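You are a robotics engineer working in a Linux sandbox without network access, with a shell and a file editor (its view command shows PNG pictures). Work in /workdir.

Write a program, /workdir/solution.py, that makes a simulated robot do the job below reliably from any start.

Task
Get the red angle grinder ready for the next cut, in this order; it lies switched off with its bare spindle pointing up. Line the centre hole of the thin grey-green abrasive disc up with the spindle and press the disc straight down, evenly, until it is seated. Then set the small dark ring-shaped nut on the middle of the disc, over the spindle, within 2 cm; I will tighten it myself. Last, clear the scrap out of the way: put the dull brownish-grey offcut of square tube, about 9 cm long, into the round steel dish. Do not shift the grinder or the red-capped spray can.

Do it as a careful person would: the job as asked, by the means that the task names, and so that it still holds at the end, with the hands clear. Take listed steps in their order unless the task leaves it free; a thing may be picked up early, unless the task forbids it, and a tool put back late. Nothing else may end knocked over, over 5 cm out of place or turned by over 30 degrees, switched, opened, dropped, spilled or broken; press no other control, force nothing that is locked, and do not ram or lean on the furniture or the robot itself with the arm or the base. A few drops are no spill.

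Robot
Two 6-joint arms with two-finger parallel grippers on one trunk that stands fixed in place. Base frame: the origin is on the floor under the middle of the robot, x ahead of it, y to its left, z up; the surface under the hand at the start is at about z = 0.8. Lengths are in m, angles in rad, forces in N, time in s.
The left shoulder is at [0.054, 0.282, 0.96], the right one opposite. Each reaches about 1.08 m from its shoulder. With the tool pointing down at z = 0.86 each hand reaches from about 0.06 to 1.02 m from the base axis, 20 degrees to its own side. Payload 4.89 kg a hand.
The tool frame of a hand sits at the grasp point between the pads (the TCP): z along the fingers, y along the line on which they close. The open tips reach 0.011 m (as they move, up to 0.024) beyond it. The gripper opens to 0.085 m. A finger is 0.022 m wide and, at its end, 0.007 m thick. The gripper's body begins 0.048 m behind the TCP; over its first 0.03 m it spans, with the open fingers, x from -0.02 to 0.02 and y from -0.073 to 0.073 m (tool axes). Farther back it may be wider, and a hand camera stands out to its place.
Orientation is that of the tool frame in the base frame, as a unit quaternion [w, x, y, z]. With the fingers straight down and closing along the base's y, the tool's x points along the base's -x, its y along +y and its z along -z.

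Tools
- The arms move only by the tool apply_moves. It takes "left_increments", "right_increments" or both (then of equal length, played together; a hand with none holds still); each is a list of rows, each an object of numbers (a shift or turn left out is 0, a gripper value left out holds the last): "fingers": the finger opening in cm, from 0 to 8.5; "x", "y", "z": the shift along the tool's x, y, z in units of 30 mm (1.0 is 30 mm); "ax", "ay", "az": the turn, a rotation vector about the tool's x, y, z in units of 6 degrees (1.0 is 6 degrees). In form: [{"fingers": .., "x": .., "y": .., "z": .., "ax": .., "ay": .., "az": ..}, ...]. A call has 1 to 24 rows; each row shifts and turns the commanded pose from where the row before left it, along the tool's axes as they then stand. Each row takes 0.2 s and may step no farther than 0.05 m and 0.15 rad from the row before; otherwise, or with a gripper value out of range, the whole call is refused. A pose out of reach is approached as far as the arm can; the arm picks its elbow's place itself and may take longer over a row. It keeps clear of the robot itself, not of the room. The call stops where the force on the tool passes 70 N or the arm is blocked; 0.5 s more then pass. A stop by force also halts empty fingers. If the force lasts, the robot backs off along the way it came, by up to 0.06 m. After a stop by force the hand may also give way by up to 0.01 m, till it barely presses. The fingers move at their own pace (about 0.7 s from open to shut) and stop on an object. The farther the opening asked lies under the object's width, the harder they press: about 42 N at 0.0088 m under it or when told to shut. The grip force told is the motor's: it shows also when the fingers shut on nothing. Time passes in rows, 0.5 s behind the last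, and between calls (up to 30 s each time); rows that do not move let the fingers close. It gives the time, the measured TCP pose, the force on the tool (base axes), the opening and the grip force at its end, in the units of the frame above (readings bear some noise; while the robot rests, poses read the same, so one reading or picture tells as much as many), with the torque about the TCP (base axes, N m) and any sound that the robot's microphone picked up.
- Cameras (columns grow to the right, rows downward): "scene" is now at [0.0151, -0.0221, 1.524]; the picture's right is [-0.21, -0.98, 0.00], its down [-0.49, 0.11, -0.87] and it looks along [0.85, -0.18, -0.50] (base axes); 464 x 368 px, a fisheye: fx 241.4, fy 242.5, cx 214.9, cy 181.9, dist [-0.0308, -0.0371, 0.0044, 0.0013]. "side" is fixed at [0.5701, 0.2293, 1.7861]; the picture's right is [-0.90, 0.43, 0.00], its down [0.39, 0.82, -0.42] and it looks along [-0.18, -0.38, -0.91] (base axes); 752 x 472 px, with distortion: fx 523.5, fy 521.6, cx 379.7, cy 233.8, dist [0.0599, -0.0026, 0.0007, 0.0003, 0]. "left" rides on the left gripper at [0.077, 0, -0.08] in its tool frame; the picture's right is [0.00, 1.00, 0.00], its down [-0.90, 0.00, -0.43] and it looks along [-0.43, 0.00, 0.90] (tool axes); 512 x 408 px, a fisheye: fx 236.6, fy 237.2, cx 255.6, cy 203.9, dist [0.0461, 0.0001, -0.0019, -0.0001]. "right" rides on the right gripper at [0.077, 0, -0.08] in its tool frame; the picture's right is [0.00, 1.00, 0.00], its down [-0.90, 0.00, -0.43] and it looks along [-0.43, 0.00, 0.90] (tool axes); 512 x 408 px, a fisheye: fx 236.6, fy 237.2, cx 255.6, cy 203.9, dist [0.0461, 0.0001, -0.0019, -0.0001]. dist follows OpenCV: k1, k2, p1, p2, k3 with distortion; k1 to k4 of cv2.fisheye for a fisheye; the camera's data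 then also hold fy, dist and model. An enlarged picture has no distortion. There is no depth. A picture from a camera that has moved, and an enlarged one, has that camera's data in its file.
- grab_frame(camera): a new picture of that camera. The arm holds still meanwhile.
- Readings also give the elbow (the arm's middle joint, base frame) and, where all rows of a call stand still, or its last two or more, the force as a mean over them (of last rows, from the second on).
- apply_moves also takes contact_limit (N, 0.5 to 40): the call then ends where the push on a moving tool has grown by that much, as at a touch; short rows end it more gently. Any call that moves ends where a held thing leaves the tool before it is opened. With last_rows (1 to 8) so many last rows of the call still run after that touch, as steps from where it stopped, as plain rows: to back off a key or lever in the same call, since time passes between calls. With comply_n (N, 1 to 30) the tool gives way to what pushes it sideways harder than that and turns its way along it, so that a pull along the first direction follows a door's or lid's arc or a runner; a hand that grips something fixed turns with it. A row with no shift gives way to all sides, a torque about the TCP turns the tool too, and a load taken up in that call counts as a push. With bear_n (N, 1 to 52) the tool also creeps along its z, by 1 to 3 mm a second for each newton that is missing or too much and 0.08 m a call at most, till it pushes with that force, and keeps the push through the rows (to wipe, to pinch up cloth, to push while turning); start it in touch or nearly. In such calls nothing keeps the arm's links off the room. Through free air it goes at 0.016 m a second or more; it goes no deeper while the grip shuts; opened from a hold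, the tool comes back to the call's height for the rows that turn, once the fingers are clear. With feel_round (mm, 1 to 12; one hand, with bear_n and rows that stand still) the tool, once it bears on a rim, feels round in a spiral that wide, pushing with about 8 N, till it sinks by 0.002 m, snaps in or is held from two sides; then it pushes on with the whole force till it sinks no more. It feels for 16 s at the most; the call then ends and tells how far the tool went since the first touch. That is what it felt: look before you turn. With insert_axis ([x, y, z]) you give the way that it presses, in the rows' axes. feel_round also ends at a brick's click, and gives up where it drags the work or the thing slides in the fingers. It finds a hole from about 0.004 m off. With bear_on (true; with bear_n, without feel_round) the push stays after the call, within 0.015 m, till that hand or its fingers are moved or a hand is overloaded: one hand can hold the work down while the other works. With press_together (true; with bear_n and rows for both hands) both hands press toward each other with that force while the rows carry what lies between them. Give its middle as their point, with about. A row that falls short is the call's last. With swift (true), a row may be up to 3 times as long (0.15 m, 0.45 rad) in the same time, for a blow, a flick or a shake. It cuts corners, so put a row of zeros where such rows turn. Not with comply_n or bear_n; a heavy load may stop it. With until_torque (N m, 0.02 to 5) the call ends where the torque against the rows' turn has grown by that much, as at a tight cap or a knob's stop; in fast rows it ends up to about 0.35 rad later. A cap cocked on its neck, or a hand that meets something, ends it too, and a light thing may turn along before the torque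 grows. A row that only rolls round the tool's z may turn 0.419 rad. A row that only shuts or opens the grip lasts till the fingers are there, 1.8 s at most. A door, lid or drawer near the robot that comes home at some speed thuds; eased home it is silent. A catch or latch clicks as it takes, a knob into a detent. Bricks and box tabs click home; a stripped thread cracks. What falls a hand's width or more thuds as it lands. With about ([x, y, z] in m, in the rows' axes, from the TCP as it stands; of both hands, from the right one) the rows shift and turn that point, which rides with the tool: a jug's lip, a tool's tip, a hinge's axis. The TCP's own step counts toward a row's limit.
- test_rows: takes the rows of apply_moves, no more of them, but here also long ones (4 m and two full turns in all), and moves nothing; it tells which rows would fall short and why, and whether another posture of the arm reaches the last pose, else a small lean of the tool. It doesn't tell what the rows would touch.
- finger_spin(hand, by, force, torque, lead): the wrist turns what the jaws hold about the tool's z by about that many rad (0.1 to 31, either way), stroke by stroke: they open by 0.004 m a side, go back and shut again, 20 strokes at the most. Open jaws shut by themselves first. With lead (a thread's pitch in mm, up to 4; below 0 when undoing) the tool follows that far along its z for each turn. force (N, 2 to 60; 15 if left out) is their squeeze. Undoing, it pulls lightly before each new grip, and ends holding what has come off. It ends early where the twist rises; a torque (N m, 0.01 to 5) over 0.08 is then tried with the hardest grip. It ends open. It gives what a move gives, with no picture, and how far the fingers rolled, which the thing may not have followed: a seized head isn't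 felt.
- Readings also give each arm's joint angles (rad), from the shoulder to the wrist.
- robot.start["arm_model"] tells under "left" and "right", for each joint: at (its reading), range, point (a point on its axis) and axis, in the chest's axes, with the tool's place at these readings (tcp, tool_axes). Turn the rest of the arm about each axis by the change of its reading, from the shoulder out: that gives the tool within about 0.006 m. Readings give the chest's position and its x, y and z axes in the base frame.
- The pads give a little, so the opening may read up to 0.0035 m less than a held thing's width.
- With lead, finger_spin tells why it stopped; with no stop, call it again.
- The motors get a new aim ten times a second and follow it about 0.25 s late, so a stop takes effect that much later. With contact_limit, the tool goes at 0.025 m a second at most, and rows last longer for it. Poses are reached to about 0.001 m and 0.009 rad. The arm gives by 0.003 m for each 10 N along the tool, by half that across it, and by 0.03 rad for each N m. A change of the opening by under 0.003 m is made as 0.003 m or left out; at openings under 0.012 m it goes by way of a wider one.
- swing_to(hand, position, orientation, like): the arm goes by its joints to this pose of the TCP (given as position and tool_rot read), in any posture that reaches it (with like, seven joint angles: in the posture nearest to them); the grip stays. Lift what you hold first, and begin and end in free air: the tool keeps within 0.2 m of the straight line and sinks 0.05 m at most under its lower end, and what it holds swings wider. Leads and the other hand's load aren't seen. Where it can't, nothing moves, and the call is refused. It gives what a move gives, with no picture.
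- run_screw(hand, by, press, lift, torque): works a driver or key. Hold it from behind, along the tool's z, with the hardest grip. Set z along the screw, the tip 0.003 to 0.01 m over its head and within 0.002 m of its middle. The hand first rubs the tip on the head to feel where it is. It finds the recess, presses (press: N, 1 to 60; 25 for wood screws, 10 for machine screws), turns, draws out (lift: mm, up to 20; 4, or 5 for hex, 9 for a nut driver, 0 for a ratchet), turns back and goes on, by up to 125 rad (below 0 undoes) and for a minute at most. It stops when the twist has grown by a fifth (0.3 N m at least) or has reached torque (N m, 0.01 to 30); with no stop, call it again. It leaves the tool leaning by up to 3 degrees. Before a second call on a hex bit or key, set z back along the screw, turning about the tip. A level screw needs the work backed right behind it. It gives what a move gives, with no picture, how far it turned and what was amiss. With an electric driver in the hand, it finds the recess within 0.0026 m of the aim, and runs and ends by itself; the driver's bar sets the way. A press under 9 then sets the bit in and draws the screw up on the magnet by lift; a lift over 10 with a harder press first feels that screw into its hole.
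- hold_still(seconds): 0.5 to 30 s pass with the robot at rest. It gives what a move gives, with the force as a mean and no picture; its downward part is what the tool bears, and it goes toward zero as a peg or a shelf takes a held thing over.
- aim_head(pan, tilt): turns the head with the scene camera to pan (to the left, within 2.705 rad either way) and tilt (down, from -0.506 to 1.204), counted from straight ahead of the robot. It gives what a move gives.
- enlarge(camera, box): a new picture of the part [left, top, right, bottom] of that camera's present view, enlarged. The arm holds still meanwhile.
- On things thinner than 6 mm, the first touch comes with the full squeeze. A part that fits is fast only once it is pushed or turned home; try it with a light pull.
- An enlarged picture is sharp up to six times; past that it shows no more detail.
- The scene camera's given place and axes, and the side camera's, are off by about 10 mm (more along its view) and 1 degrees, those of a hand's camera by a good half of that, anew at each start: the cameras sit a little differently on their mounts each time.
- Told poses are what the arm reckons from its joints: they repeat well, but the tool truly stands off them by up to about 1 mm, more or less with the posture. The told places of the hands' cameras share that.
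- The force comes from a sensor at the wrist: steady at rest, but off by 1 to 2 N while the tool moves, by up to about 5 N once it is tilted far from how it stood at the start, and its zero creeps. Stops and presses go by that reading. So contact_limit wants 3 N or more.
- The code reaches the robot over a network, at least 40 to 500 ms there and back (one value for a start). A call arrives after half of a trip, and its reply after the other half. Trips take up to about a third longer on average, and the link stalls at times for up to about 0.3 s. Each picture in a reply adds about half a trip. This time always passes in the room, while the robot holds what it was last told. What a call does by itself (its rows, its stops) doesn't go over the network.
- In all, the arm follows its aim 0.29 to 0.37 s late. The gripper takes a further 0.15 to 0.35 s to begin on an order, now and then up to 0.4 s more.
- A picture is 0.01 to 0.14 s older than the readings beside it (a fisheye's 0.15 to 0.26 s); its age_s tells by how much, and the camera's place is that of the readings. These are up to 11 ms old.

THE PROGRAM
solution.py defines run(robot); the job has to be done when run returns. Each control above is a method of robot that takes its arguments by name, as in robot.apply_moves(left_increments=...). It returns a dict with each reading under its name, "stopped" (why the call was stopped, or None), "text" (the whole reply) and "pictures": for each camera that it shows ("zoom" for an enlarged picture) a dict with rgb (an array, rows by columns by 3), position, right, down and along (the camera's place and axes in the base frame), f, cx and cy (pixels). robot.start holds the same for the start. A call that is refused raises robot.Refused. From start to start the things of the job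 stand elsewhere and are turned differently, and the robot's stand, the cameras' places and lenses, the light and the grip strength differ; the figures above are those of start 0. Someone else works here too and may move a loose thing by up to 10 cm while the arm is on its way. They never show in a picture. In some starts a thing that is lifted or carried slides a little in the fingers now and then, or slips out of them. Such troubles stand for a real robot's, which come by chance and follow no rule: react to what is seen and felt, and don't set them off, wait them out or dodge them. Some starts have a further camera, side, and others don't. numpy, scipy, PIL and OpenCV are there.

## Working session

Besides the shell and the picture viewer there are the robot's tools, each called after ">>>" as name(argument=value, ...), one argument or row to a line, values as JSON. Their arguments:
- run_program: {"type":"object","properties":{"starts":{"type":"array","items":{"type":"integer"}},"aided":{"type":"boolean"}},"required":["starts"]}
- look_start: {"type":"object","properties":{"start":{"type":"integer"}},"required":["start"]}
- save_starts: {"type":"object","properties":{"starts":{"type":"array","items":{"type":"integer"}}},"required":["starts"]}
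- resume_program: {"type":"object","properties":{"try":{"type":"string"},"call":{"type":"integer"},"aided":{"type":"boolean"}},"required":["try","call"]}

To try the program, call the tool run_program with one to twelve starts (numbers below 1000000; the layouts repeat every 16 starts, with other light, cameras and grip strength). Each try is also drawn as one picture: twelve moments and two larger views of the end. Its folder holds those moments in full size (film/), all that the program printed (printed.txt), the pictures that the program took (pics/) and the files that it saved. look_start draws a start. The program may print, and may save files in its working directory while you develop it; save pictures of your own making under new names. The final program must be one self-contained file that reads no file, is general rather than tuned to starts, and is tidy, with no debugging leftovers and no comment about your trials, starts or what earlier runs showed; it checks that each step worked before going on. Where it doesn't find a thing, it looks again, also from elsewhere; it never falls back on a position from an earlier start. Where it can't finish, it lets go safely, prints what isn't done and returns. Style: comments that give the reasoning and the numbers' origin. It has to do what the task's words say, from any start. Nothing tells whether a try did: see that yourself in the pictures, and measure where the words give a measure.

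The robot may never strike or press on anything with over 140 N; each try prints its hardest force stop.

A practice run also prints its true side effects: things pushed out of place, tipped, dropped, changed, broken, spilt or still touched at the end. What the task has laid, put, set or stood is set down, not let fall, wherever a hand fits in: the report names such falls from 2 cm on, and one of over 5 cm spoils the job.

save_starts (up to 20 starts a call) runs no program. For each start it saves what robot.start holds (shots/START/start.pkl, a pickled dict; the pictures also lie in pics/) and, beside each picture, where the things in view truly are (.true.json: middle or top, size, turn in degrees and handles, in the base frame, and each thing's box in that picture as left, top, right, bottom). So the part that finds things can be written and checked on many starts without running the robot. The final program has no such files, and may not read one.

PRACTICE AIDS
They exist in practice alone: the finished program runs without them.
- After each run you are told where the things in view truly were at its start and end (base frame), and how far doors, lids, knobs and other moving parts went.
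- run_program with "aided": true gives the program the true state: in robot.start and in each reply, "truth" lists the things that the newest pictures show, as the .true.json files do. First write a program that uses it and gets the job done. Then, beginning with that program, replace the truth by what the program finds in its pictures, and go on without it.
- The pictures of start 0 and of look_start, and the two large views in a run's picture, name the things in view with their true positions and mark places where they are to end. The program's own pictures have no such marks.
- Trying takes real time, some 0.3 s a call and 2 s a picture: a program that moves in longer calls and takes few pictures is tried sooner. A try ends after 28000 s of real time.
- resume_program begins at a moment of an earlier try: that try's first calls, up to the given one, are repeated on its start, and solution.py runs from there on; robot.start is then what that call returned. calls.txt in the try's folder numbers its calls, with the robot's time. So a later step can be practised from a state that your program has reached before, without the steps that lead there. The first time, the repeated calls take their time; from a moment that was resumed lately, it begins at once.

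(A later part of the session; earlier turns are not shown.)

>>> resume_program(
  try="025_start9",
  call=87,
  aided=true,
)

```text
start 9: the program ran to its end; ended at 182 s after 13 calls; force stops 0; side effects: disc nut is still touched; disc is still touched; picture: runs/026_start9/film.png
truly, at the start (base frame, m): grinder spindle middle [0.492, 0.175, 0.875], turned to -0.0 degrees (shut 0.0, open 360.0); knurled flange nut middle [0.55, 0.04, 0.804], turned 90.0 degrees; spare abrasive disc middle [0.67, -0.1, 1.0], turned 90.0 degrees; dull tube offcut middle [0.4, -0.014, 0.81], turned 90.0 degrees; steel parts dish middle [0.38, -0.2, 0.821], turned 90.0 degrees; lid middle [0.67, -0.1, 0.973], turned 90.0 degrees; spray can middle [0.67, -0.1, 0.889], turned 90.0 degrees; tape measure middle [0.521, -0.218, 0.818], turned 113.0 degrees; wrist strap middle [0.494, -0.106, 0.803]; earth clamp middle [0.727, -0.385, 0.909], turned 96.0 degrees; earth clamp lever middle [0.733, -0.433, 0.926], turned to -0.3 degrees (shut -4.0, open 36.0); spindle lock button middle [0.524, 0.173, 0.842], slid to -0.0 (shut 0.0, open 0.004); angle grinder middle [0.371, 0.181, 0.834], turned -3.0 degrees; grinder switch middle [0.394, 0.213, 0.83], slid to 0.0 (shut 0.0, open 0.013)
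truly, at the end (base frame, m): grinder spindle middle [0.492, 0.175, 0.875], turned to -0.4 degrees (shut 0.0, open 360.0); knurled flange nut middle [0.392, 0.289, 0.911], turned -130.0 degrees; spare abrasive disc middle [0.492, 0.175, 0.877], turned 130.0 degrees; dull tube offcut middle [0.4, -0.014, 0.81], turned 90.0 degrees; steel parts dish middle [0.38, -0.2, 0.821], turned 90.0 degrees; spindle lock button middle [0.524, 0.173, 0.842], slid to -0.0 (shut 0.0, open 0.004); angle grinder middle [0.371, 0.181, 0.834], turned -3.0 degrees; grinder switch middle [0.394, 0.213, 0.831], slid to 0.0 (shut 0.0, open 0.013); wrist strap middle [0.494, -0.106, 0.803]; long tube tail middle [0.288, 0.518, 0.837], turned to -0.0 degrees (shut -30.0, open 90.0); marked wedge middle [0.665, 0.319, 0.838], turned 152.0 degrees; spray can middle [0.67, -0.1, 0.889], turned 90.0 degrees; lid middle [0.67, -0.1, 0.973], turned 90.0 degrees; mains switch middle [0.272, 0.04, 0.655], turned to 90.0 degrees (shut 0.0, open 90.0); welded chair frame middle [0.726, 0.276, 0.813], turned 138.0 degrees; tape measure middle [0.521, -0.218, 0.818], turned 113.0 degrees
truly, parts that move: grinder spindle turns from 0 (shut) to 360 (open) degrees: -0 at the start, -0.4 to -0 on the way, -0.4 at the end; earth clamp lever turns from -4 (shut) to 36 (open) degrees: -0.3 at the start, -0.3 to -0.3 on the way, -0.3 at the end; spindle lock button slides from 0 (shut) to 4 (open) mm: -0 at the start, -0 to -0 on the way, -0 at the end; grinder switch slides from 0 (shut) to 13 (open) mm: 0 at the start, 0 to 0 on the way, 0 at the end; mains switch turns from 0 (shut) to 90 (open) degrees: 90 at the start, 90 to 90 on the way, 90 at the end; long tube tail turns from -30 (shut) to 90 (open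) degrees: -0 at the start, -0 to -0 on the way, -0 at the end; rule lock nut turns from 0 (shut) to 120 (open) degrees: 0 at the start, 0 to 0 on the way, 0 at the end; steel rule slides from -150 (shut) to 70 (open) mm: -0 at the start, -0 to -0 on the way, -0 at the end
[0.4772 0.1114 0.8914] [-0.6 -1.2 -6.6]
[0.4771 0.1108 0.8911] [-1.2 -2.4 -4.2] None
[0.4771 0.1108 0.891 ] [-1.1 -2.7 -4. ] [0.371, 0.181, 0.834] -3.0 1
[0.4771 0.1109 0.891 ] [-0.9 -2.7 -3.9] [0.371, 0.181, 0.834] -3.0 1
[0.4771 0.1108 0.891 ] [-1.1 -2.5 -4.1] [0.371, 0.181, 0.834] -3.0 0
```

```bash
cd /workdir; ls; cat build.sh; wc -l src/*.py; cat src/e_robot.py
```

```text
build.sh
dev
mont.py
pics
runs
shots
solution.py
src
start0
summ.py
#!/bin/sh
cd /workdir; cat src/*.py > solution.py; [ "$1" = final ] || cat dev/debug.py >> solution.py; python3 -m pyflakes solution.py 2>/dev/null | head; python3 -c "import ast;ast.parse(open('/workdir/solution.py').read())"; wc -l solution.py
  103 src/a_geom.py
  125 src/b_vision.py
   70 src/c_cal.py
   97 src/d_things.py
  168 src/e_robot.py
  432 src/f_task.py
  995 total


STILL = [{}, {}]   # the arm follows up to 0.37 s late, and a picture is up to 0.26 s old
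TIPS = 0.024       # how far nearly shut fingertips reach beyond the TCP
GIVE = 0.0003      # how far the arm gives along the tool for each newton
EYE = 0.077        # how far the hand's camera stands off the tool's axis


class Link:
    """The robot's controls, with the newest readings and all sounds heard so far."""

    def __init__(self, robot):
        self.robot, self.state, self.sounds = robot, robot.start, []

    def do(self, control, **arguments):
        self.state = getattr(self.robot, control)(**arguments)
        self.sounds += [line for line in self.state["text"].splitlines() if line.startswith("heard")]
        return self.state["stopped"]

    def play(self, rows, **options):
        """Plays each hand's rows, however many. Gives why they were stopped, or None."""
        count = max(map(len, rows.values()))
        for first in range(0, count, 24):
            parts = {hand.name + "_increments": (own + [{}] * count)[first:min(first + 24, count)]
                     for hand, own in rows.items()}
            stopped = self.do("apply_moves", **parts, **options)
            if stopped:
                return stopped
        return None


class Hand:
    def __init__(self, link, name):
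        self.link, self.name, self.side = link, name, 1 if name == "left" else -1
        self.mount = np.zeros(6)
        self.load = None   # the name and width of what it holds
        self.in_hand = np.zeros(3)
        self.unloaded = 0.0   # the upward force that it reads in free air
        self.lens = View(link.robot.start["pictures"][name])
        self.lens_on_tool = self.axes.T @ (self.lens.place - self.position), self.axes.T @ self.lens.axes

    def reading(self, name):
        return np.array(self.link.state[f"{self.name}_{name}"], float)

    @property
    def position(self):
        return self.reading("position")

    @property
    def axes(self):
        return Rotation.from_quat(np.roll(self.reading("tool_rot"), -1)).as_matrix()

    @property
    def yaw(self):
        return np.arctan2(-self.axes[1, 0], -self.axes[0, 0])

    @property
    def wrist(self):
        return self.reading("joint angles")[-1]

    @property
    def points_down(self):
        return self.axes[2, 2] < -0.7

    @property
    def held(self):
        """The middle of the top of what it holds; it rides with the hand."""
        return self.position + self.axes @ self.in_hand

    @held.setter
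    def held(self, point):
        self.in_hand = self.axes.T @ (point - self.position)

    @property
    def tips(self):
        """The fingertips' height in a downward hand; they draw back as the fingers open."""
        return self.position[2] - np.interp(self.reading("opening"), [0.02, 0.032, 0.046, 0.085],
                                            [TIPS, 0.0234, 0.022, 0.011])

    def rows(self, poses, step=0.04):
        """Rows from the present pose through `poses`, within the limits of a row."""
        rows, here, axes = [], self.position, self.axes
        for target, wanted in poses:
            shift, spin = target - here, Rotation.from_matrix(axes.T @ wanted).as_rotvec()
            count = int(np.ceil(max(np.linalg.norm(shift) / step, np.linalg.norm(spin) / 0.14, 1)))
            for _ in range(count):
                values = np.r_[axes.T @ shift / 0.03, spin / np.radians(6)] / count
                rows.append(dict(zip(("x", "y", "z", "ax", "ay", "az"), values.tolist())))
                axes = axes @ turn(spin / count)
            here = target
        return rows

    def play(self, rows, **options):
        stopped = self.link.play({self: rows}, **options)
        if self.load and abs(self.reading("opening") - self.load[1]) > min(0.004, 0.6 * self.load[1]):
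            name, self.load = self.load[0], None
            raise Setback(f"the {name} has slipped out of the fingers")
        return stopped

    def follow(self, poses, step=0.04):
        stopped = self.play(self.rows(poses, step) + STILL)
        if stopped or np.linalg.norm(self.position - poses[-1][0]) > 0.015:
            raise Setback(f"the {self.name} hand did not get where it should ({stopped})")

    def move(self, position, axes=None, step=0.04):
        self.follow([(np.array(position), self.axes if axes is None else axes)], step)

    def settle(self, position, axes, within):
        """The arm ignores shifts under about 1 mm and lands some 0.4 mm off at random, so it hops
        out and back till it lands well. Shrinking corrections average the random part out."""
        for hop in range(1, 9):
            miss = position - self.position
            if np.hypot(*miss[:2]) < within and abs(miss[2]) < 0.001:
                return
            aim = self.position + miss / hop
            self.follow([(aim + [0, 0.002, 0.003], axes), (aim, axes)])

    def roll(self, angle):
        """Turns the wrist's last joint by `angle`; its sense is opposite to the tool's z."""
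        count = int(np.ceil(abs(angle) / 0.4))
        if count:
            self.play([{"az": float(-angle / count / np.radians(6))}] * count)

    def feel(self, position, limit, step=0.00105):
        """Toward `position` in short rows; True if a push of `limit` ended it."""
        return bool(self.play(self.rows([(position, self.axes)], step), contact_limit=limit))

    def lower(self, z, limit=3, step=0.00105):
        self.unloaded = self.reading("contact_force")[2]
        return z < self.position[2] - 0.001 and self.feel(at_height(self.position, z), limit, step)

    def bear(self, force, rows=(), **options):
        """Pushes down with `force` through the rows. Gives the height of what the tips bear on."""
        self.play(STILL + list(rows) + STILL, bear_n=float(max(self.unloaded + force, 1)), **options)
        return self.tips + GIVE * (self.reading("contact_force")[2] - self.unloaded)

    def fingers(self, opening):
        self.load = None
        self.play([{"fingers": 100 * opening}])

    def grip(self, name, width, top):
        """9 mm under the width gives the full squeeze, which none of these things minds."""
        self.fingers(max(width - 0.009, 0))
        if abs(self.reading("opening") - width) > min(0.003, 0.6 * width):
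            raise Setback(f"the fingers did not get hold of the {name}")
        self.load, self.held = (name, width), top

    def lower_sight(self, by):
        """Makes the camera see all things lower `by` so much."""
        self.mount = self.mount + np.r_[self.lens_on_tool[1].T @ [0, 0, by], 0, 0, 0]

    def swing(self, position, axes, like):
        orientation = np.roll(Rotation.from_matrix(axes).as_quat(), 1)
        if self.link.do("swing_to", hand=self.name, position=list(map(float, position)),
                        orientation=orientation.tolist(), like=list(map(float, like))):
            raise Trouble(f"the {self.name} arm was stopped in its swing")

    def look(self, point=None, radius=None):
        """A whole picture, or an enlarged one of what lies within `radius` of `point`."""
        if point is None:
            return View(self.link.robot.grab_frame(camera=self.name)["pictures"][self.name], self.mount)
        self.lens.told = self.position + self.axes @ self.lens_on_tool[0], self.axes @ self.lens_on_tool[1]
        self.lens.remount(self.mount)
        # 43 pixels either way is the sixfold enlargement, the most that is sharp.
        half = np.clip(self.lens.focal[0] * radius / np.linalg.norm(point - self.lens.place), 43, 150)
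        middle = np.clip(self.lens.pixels(point), half, np.array(self.lens.rgb.shape[1::-1]) - half - 1)
        box = [int(value) for value in np.r_[middle - half, middle + half]]
        return View(self.link.robot.enlarge(camera=self.name, box=box)["pictures"]["zoom"], self.mount)
```

```bash
cd /workdir; cat src/f_task.py
```

```text
RIGHT_SHOULDER = np.array([0.054, -0.282, 0.96])
# With the wrist flipped upward like this, a level right hand can work 8 cm over the bench.
WRIST_UP = [0.2, 0.3, 0.0, 2.0, 0.7, -1.0, 1.57]
DIP = np.radians(3)   # lifts the level hand's wrist by 15 mm, over the dish's rim
PINCH = DISC_RADIUS + TIPS - 0.0125   # 12.5 mm of disc between the pads, 5 mm short of the can
STROKE = [{"az": 3.5}] * 14   # 294 degrees clockwise; a row of pure roll may turn 24
WOUND_UP = 2.69   # from this angle, a stroke fits into the wrist's range of 3.05 either way


class Job:
    def __init__(self, robot):
        self.link = Link(robot)
        self.left, self.right = self.hands = Hand(self.link, "left"), Hand(self.link, "right")
        self.bench = 0.8
        self.high = self.bench + 0.3      # from this height on, a hand passes over everything
        self.columns = np.zeros((0, 4))   # what must not be touched: x, y, top, radius
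        self.seen = {}                    # the position and angle at which each thing was seen last
        self.overview, self.views = [], []
        self.spindle = self.flange = None
        self.hub = None                   # the middle of the disc's top, once it is on the spindle
        self.disc_felt = None             # that top's height as the left fingertips feel it
        self.homes = {}                   # the hand's pose where each thing was first taken

    # Looking

    def survey(self):
        views = {hand: [] for hand in self.hands}
        # Two overviews, then looks turned about each axis, which the calibration needs.
        for x, height, lean in ((0.68, 0.45, [0, 0, 0]), (0.44, 0.42, [0, 0, 0]), (0.52, 0.32, [0, 0, 1.3]),
                                (0.52, 0.32, [0, 0.35, 0]), (0.52, 0.32, [0, 0, -1.3]),
                                (0.52, 0.32, [0.35, 0, 0]), (0.52, 0.32, [-0.35, 0, 0])):
            self.link.play({hand: hand.rows([([x, 0.19 * hand.side, self.bench + height], turn(lean) @ DOWN)]) + STILL
                            for hand in self.hands})
            for hand in self.hands:
                views[hand].append(hand.look())
        heights = {}
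        for hand in self.hands:
            hand.mount, heights[hand] = calibrate(views[hand], np.array([0.5, 0.19 * hand.side, self.bench]))
        self.bench = np.mean(list(heights.values()))
        for hand in self.hands:
            hand.lower_sight(heights[hand] - self.bench)
            for view in views[hand]:
                view.remount(hand.mount)

        self.overview = [views[hand][k] for k in range(4) for hand in self.hands]
        for thing in (DISC, Grinder, NUT, OFFCUT, DISH):
            # The disc lies so high that only the overviews show it whole.
            found = thing.find(self.overview[:4] if thing is DISC else self.overview,
                               np.array([0.55, 0.0, self.bench]), 0.4)
            if found:
                self.seen[thing] = found
        disc, _ = self.seen.get(DISC) or self.seek(self.right, DISC)
        self.spindle, to_body = self.seen.get(Grinder) or self.seek(self.left, Grinder)
        self.high = max(disc[2], self.spindle[2]) + 0.085   # a level hand reaches 0.073 down
        body = [self.spindle + far * flat(to_body) - 0.018 * UP for far in np.arange(0, 0.26, 0.025)]
        self.columns = np.array([[*disc, CAN_RADIUS], [*self.spindle, 0.005],
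                                 [*(self.spindle - SPINDLE_OVER_DISC * UP), DISC_RADIUS]]
                                + [[*place, 0.035] for place in body])

    def seek(self, hand, thing):
        """Looks for a thing where it was seen last, then from all over the hand's side of the bench."""
        spots = [[x, y * hand.side] for y in (0.0, 0.28) for x in (0.42, 0.66)]
        self.rise(hand)
        for spot in ([self.seen[thing][0]] if thing in self.seen else []) + spots:
            centre, self.views = at_height(spot, self.bench), []
            for ahead, aside in ((0.03, 0.06), (0.12, 0.0), (0.03, -0.06)):
                eye = centre + [ahead, aside, 0.42 if thing is DISC else 0.3]
                hand.play(hand.rows([(eye, DOWN)]) + STILL)
                self.views.append(hand.look())
            found = thing.find(self.views, centre, 0.22)
            if found:
                self.seen[thing] = found
                return found
        raise Trouble(f"the {thing.name} is nowhere to be seen")

    def close_views(self, radius):
        """The spindle from both sides, which gives heights, and last from straight above."""
        views = []
        for aside in (0.07, -0.07, 0.0):
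            self.travel(self.left, self.spindle + [EYE, aside, 0.09], 0)
            views.append(self.left.look(self.spindle - 0.005 * UP, radius))
        return views

    # Moving

    def rise(self, hand):
        if hand.position[2] < self.high - 0.005:
            hand.move(at_height(hand.position, self.high))

    def travel(self, hand, target, yaw, step=0.04):
        """Takes a downward hand to `target`: low, or over the can where that is in the way."""
        low = max(target[2], hand.position[2])
        for z in (low, max(low, self.high)):
            way = list(zip(np.linspace(at_height(hand.position, z), at_height(target, z), 9),
                           map(down, np.linspace(hand.yaw, yaw, 9))))
            if not any(crowding(*pose, hand.reading("opening"), self.columns) for pose in way):
                break
        hand.follow(way[::4] + [(target, down(yaw))], step)

    def park(self, hand):
        self.rise(hand)
        place = np.array([0.52, 0.3 * hand.side, self.high + 0.03])
        if hand.points_down:
            self.travel(hand, place, 0)
        else:
            hand.move(place, level(np.radians(35)))

    def set_right_wrist(self, downward):
        """The right hand changes its posture high up, as it strays by up to 0.2 m on the way."""
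        right = self.right
        if right.points_down != downward:
            right.move([0.55, -0.28, self.high + 0.135])
            if downward:
                right.swing(right.position, DOWN, self.link.robot.start["right_joint angles"])
            else:
                right.swing(right.position, level(np.radians(35)), WRIST_UP)

    def heading_to(self, point):
        """The heading at which the level right hand has most room at the rim of a disc at `point`.
        From 40 degrees beyond the bearing from the shoulder on, the wrist nears its singular posture."""
        bearing = np.arctan2(*(point - RIGHT_SHOULDER)[1::-1])
        columns = clutter(self.overview, at_height(point, self.bench), 0.36)
        columns = columns[np.linalg.norm(columns[:, :2] - point[:2], axis=1) > 0.07]

        def cost(beyond):
            axes = level(bearing + beyond, DIP)
            return crowding(point - PINCH * axes[:, 2], axes, 0.016, columns) + 3 * abs(beyond - np.radians(25))
        return bearing + min(np.radians(np.arange(10, 41, 5)), key=cost)

    def pick(self, hand, thing, position, angle, yaws, offset=np.zeros(3)):
        """Takes a thing whose top is at `position` and whose middle lies `offset` from that.
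        It is looked at again and again on the way down, since someone may move it."""
        floor, opening = position[2] - thing.heights[0], thing.width + 0.014
        columns = clutter(self.views, at_height(position, self.bench), 0.12)
        local = (columns[:, :2] - (position + offset)[:2]) @ turn(angle * UP)[:2, :2]
        own = (np.abs(local) < np.array([thing.length, thing.width]) / 2 + 0.007).all(1)
        columns = np.r_[columns[~own], self.columns]
        low = at_height(position + offset, floor + TIPS)
        yaw = min(yaws, key=lambda yaw: crowding(low, down(yaw), opening, columns) + 0.1 * abs(yaw))

        def look_again():
            return pinpoint([hand.look(position, 0.6 * thing.length)], thing.name, thing.outline, position, angle)

        hand.fingers(opening)
        self.travel(hand, low + 0.1 * UP, yaw)
        for above in (0.02, 0.008):
            position, angle = look_again()
            hand.move(position + offset + (TIPS + above) * UP, down(yaw), 0.02)
        on_bench = abs(floor - self.bench) < 0.005
        if hand.lower(floor + TIPS - (0.008 if on_bench else 0)):
            error = floor - hand.tips
            if abs(error) > 0.004:
                fingers = [at_height(hand.position + side * opening / 2 * hand.axes[:, 1], hand.tips) for side in (-1, 1)]
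                self.columns = np.r_[self.columns, [[*finger, 0.005] for finger in fingers]]
                raise Setback(f"the fingers met something beside the {thing.name}")
            # The fingers feel the bench's height better than the cameras see it, and put these right.
            self.bench, floor, position = self.bench - error, floor - error, position - error * UP
            for each in self.hands:
                each.lower_sight(error)
        hand.move(at_height(hand.position, floor + TIPS), down(yaw))
        position, angle = look_again()
        hand.grip(thing.name, thing.width, position)
        self.homes.setdefault(thing.name, (hand.position, hand.axes))

    def put_back(self, hand):
        """Sets what a hand holds down where it was first taken."""
        name, width = hand.load
        position, axes = self.homes[name]
        self.rise(hand)
        hand.follow([(at_height(position, self.high), axes), (position + 0.02 * UP, axes)], 0.02)
        hand.lower(position[2] - 0.002, step=0.002)
        hand.fingers(width + 0.012)

    # The disc

    @property
    def seated(self):
        """The disc snaps onto the flange, and pops when it comes off again."""
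        return re.findall("snap|pop", " ".join(self.link.sounds))[-1:] == ["snap"]

    def take_disc(self):
        left, right = self.hands
        disc, _ = self.seen.get(DISC) or self.seek(left, DISC)
        del self.seen[DISC]   # a further attempt has to look for it anew
        self.travel(left, disc + [0.06, 0.17, 0.17], 0)
        axes = level(self.heading_to(disc))
        self.set_right_wrist(downward=False)
        right.fingers(0.02)
        waiting = disc - (PINCH + 0.04) * axes[:, 2]
        right.follow([(at_height(waiting, self.high), axes), (waiting, axes)])
        disc, _ = pinpoint([left.look(disc, 0.07)], "disc", DISC.outline, disc, loose=0.001)
        right.move(disc - PINCH * axes[:, 2], axes, 0.01)
        right.grip("disc", DISC_THICK, disc + DISC_THICK / 2 * UP)
        self.homes.setdefault("disc", (right.position, axes))
        right.move(at_height(right.position, self.high), axes, 0.015)

    def put_disc_on_spindle(self):
        left, right = self.hands
        axes = level(self.heading_to(self.flange), DIP)
        aside = self.spindle + [EYE, 0.18, 0.1]
        self.travel(left, aside, 0)
        hover = self.spindle + 0.015 * UP - PINCH * axes[:, 2]
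        right.follow([(at_height(hover, self.high), axes), (hover, axes)], 0.02)
        left.move(self.spindle + [EYE, 0, 0.1], DOWN)   # its camera looks straight through the hole
        right.held, _ = pinpoint([left.look(right.held, 0.075)], "disc", DISC.outline, right.held, within=0.02, loose=0.002)
        # The hole has 3 mm of play on the spindle, but only 1 mm on the boss at its foot.
        for height, play in ((right.held[2], 0.0012), (self.flange[2] + 0.007, 0.0006)):
            if right.lower(right.position[2] + height - right.held[2]):
                raise Setback("the disc has caught on the spindle")
            for _ in range(4):
                right.held, _ = pinpoint([left.look(right.held, 0.02)], "disc", HUB, right.held)
                if apart(right.held, self.flange) < play:
                    break
                right.settle(right.position + at_height(self.flange - right.held, 0), axes, 0.8 * play)
        right.lower(right.position[2] + self.flange[2] + DISC_THICK / 2 - right.held[2])
        right.fingers(0.016)
        self.hub = self.flange + DISC_THICK * UP
        right.move(right.position - 0.025 * axes[:, 2], axes, 0.005)
        left.move(aside, DOWN)
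        self.park(right)

    def press_disc(self, opening, force, slide=np.zeros(3)):
        """Two fingertips, one each side of the spindle, press the disc down evenly."""
        left = self.left
        left.fingers(opening)
        above = self.hub + (TIPS + 0.007) * UP
        self.travel(left, above + 0.03 * UP, 0)
        left.move(above, DOWN, 0.01)
        left.settle(above, DOWN, 0.001)
        if not left.lower(above[2] - 0.013, 4):
            raise Setback("the fingers do not feel the disc")
        self.hub = at_height(self.hub, left.tips)
        self.disc_felt = left.bear(force)
        if not self.seated and np.linalg.norm(slide) > 0.0004:
            # A disc that rides on the boss is slid to the middle, and 1 mm on, under a light push.
            beyond = left.position + slide * (1 + 0.001 / np.linalg.norm(slide))
            self.disc_felt = left.bear(6, left.rows([(beyond, left.axes)], 0.0005))
        left.move(above + 0.03 * UP, DOWN, 0.01)

    def fit_disc(self):
        if self.hub is None:
            if not self.right.load:
                views = self.close_views(0.02)
                self.spindle, _ = pinpoint(views, "spindle", SPINDLE.outline, self.spindle, loose=0.004)
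                self.flange = fit(views[-1:], FLANGE, self.spindle - (SPINDLE_OVER_DISC + DISC_THICK) * UP, span=0.0015)[0]
                self.take_disc()
            self.put_disc_on_spindle()
        # The push starts light, as from about 20 N on it could shift the grinder.
        for force in (8, 10, 13, 16):
            self.travel(self.left, self.spindle + [EYE, 0, 0.09], 0)
            view = self.left.look(self.hub, 0.02)
            self.hub, _ = pinpoint([view], "disc", HUB, self.hub)
            top, _ = pinpoint([view], "spindle", SPINDLE.outline, self.spindle)
            self.press_disc(0.02, force, at_height(top - self.hub, 0))
            if self.seated:
                return
        raise Trouble("the disc does not snap onto its seat")

    # The nut

    def nut_on_disc(self):
        """Where the nut's top is, if it lies on the disc or sits on the spindle."""
        views = self.close_views(0.06)
        self.hub = at_height(pinpoint(views, "disc", DISC.outline, self.hub)[0], self.hub[2])
        heights = self.hub[2] + NUT_THICK + np.arange(0, 0.012, 0.002)
        score, nut, _ = search(views, rings(NUT.width / 2), self.hub, 0.04, 0.0008, heights)[0]
        return fit(views, NUT.outline, nut, 0, 0.002, 0.003)[0] if score > 0.25 else None

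    def brake(self):
        """The spindle would turn along with the nut, so a fingertip bears lightly on the disc's rim."""
        right = self.right
        axes = level(self.heading_to(self.hub), DIP)
        right.fingers(0)
        rest = self.hub + 0.012 * UP - 0.066 * axes[:, 2]
        right.follow([(at_height(rest, self.high), axes), (rest + 0.015 * UP, axes)])
        right.move(rest + 0.005 * UP, axes)
        if not right.lower(rest[2] - 0.011):
            raise Setback("the right hand does not feel the disc")
        right.bear(2.5, bear_on=True, insert_axis=(right.axes.T @ -UP).tolist())

    def start_nut(self):
        """Sets the held nut on the spindle and starts its thread. Gives where its top then is."""
        left = self.left
        yaw = np.radians(140)   # the wrist is wound up, ready for a stroke
        axes = down(yaw)
        hover = self.hub + (SPINDLE_OVER_DISC + TIPS + 0.02) * UP
        self.travel(left, hover + 0.13 * flat(yaw), yaw, 0.03)
        self.brake()
        views = []
        for away in (EYE, 0.02):
            left.move(hover + away * flat(yaw), axes, 0.02)
            views.append(left.look(self.hub, 0.02))
        hub, _ = pinpoint(views, "disc", HUB, self.hub, loose=0.002)
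        resting = hub + (SPINDLE_OVER_DISC + NUT_THICK) * UP   # the nut's top when it lies on the spindle's
        left.move(left.position + resting + 0.004 * UP - left.held, axes, 0.01)
        # The bore finds the spindle from about 1 mm off.
        for ahead in (0, 0.001, -0.001):
            left.held, _ = pinpoint([left.look(left.held, 0.022)], "nut", NUT.outline, left.held, loose=0.001)
            left.settle(left.position + resting + 0.003 * UP + ahead * axes[:, 0] - left.held, axes, 0.0004)
            left.lower(left.position[2] - 0.008)
            left.bear(3, STROKE)
            nut, _ = pinpoint([left.look(left.held, 0.022)], "nut", NUT.outline, left.held, loose=0.002)
            # On the thread it is now 2.8 mm lower; where the picture leaves a doubt, a light pull tells.
            if nut[2] < resting[2] - 0.0015 or left.feel(left.position + 0.006 * UP, 4):
                left.fingers(NUT.width + 0.008)
                left.move(left.position + 0.015 * UP, step=0.01)
                return nut
            left.roll(WOUND_UP - left.wrist)
        self.put_back(left)
        raise Setback("the nut does not go onto the spindle")

    def run_nut_down(self, nut):
        """The thread holds the nut 9 mm off the disc, so it is spun down. Two fingertips on its top
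        do that: they slip before they could tighten it or drag the grinder, as a grip would."""
        left = self.left
        left.fingers(0.018)
        gaps = []
        while len(gaps) < 4 or gaps[-4] - gaps[-1] > 0.001:
            left.roll(WOUND_UP - left.wrist)
            left.settle(nut + (TIPS + 0.003) * UP, down(left.yaw), 0.0008)
            if not left.lower(left.position[2] - 0.008):
                raise Setback("the fingers do not feel the nut")
            gaps.append(left.bear(5, STROKE) - self.disc_felt - NUT_THICK)
            left.move(left.position + 0.03 * UP, step=0.015)
            # A free stroke gains 1.2 mm.
            if len(gaps) > 1 and gaps[-1] < 0.0012 and gaps[-2] - gaps[-1] < 0.0006:
                return
            nut, _ = pinpoint([left.look(nut, 0.022)], "nut", NUT.outline, nut, loose=0.002)
        raise Setback("the nut does not go down the thread")

    def fit_nut(self):
        left = self.left
        nut = self.nut_on_disc() if "nut" in self.homes and not left.load else None
        if nut is not None and apart(nut, self.hub) < 0.003:
            self.travel(left, self.spindle + [0, 0.13, 0.06], 0)
            self.brake()
            self.travel(left, nut + (TIPS + 0.015) * UP, 0)
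        else:
            if not left.load:
                nut = self.seek(left, NUT)[0] if nut is None else nut
                self.pick(left, NUT, nut, 0, np.radians(np.arange(-90, 136, 15)))
            nut = self.start_nut()
        self.run_nut_down(nut)
        self.withdraw()
        if not self.seated:
            self.press_disc(0.04, 10)
        nut = self.nut_on_disc()
        if nut is None or apart(nut, self.hub) > 0.003 or nut[2] - self.hub[2] > NUT_THICK + 0.004 or not self.seated:
            raise Setback("the nut does not lie on the seated disc")
        self.park(left)

    # The offcut

    def offcut_offset(self, position, angle):
        """The offcut's middle lies 1 cm from that of its top, toward the mitred end."""
        def warmth(way):
            beyond = at_height(position, self.bench) + np.linspace(0.044, 0.054, 8)[None, :, None] * way
            return np.ma.median(against_bench(self.views, beyond, at_height(position, self.bench))[..., 1])
        return 0.0105 * min(flat(angle), -flat(angle), key=warmth)

    def clear_offcut(self):
        right = self.right
        self.set_right_wrist(downward=True)
        dish, _ = self.seek(right, DISH)
        if not right.load:
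            position, angle = self.seek(right, OFFCUT)
            yaws = [yaw for yaw in angle + np.pi * np.arange(-2, 3) if abs(yaw) < 2.3]
            self.pick(right, OFFCUT, position, angle, yaws, self.offcut_offset(position, angle))
        yaw = right.yaw
        self.travel(right, dish + (TIPS + 0.04) * UP, yaw, 0.03)
        dish, _ = pinpoint([right.look(dish, 0.1)], "dish", DISH.outline, dish)
        right.move(dish + (TIPS + 0.02) * UP, down(yaw), 0.01)
        floor = self.bench + DISH_FLOOR
        # The rim is 28 mm over the floor; an offcut that has slid in the fingers touches up to 18 mm early.
        if not right.lower(floor + TIPS - 0.006, step=0.002) or right.tips > floor + 0.018:
            self.put_back(right)
            raise Setback("the offcut does not come to rest on the dish's floor")
        top = at_height(right.held, floor + OFFCUT.heights[0])
        right.fingers(OFFCUT.width + 0.012)
        right.move(right.position + 0.1 * UP, step=0.02)
        view = right.look(dish, 0.1)
        pinpoint([view], "dish", DISH.outline, dish)
        pinpoint([view], "offcut", OFFCUT.outline, top, yaw, within=0.02)
        self.park(right)

    # Setbacks

    def withdraw(self):
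        """Takes both hands up and away; the left one first, as it may stand over the right one."""
        left, right = self.hands
        for hand in self.hands:
            if not hand.load and hand.points_down and hand.position[2] < self.high - 0.005:
                hand.fingers(max(hand.reading("opening"), 0.04))
        self.park(left)
        if not right.points_down and not right.load and right.position[2] < self.high - 0.005:
            right.move(right.position + 0.002 * UP - 0.03 * right.axes[:, 2], step=0.005)
        self.park(right)

    def persist(self, step):
        for _ in range(8):
            try:
                return step()
            except Setback as setback:
                print(f"Trying again: {setback}.")
                self.withdraw()
        raise Trouble("it went wrong time after time")

    def let_go(self):
        for hand in self.hands:
            if hand.load:
                self.put_back(hand)
        self.withdraw()


def run(robot):
    job = Job(robot)
    steps = [(job.survey, "finding the things"), (job.fit_disc, "seating the disc"),
             (job.fit_nut, "setting the nut on the disc"), (job.clear_offcut, "putting the offcut into the dish")]
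    while steps:
        try:
            job.persist(steps[0][0])
        except (Trouble, robot.Refused) as trouble:
            print(f"Giving up: {trouble}. Not done: {', '.join(name for _, name in steps)}.")
            try:
                job.persist(job.let_go)
            except (Trouble, robot.Refused) as further:
                print(f"The hands could not be taken clear: {further}.")
            return
        del steps[0]
    print("The disc is seated, the nut lies loose on it, and the offcut is in the dish.")
```

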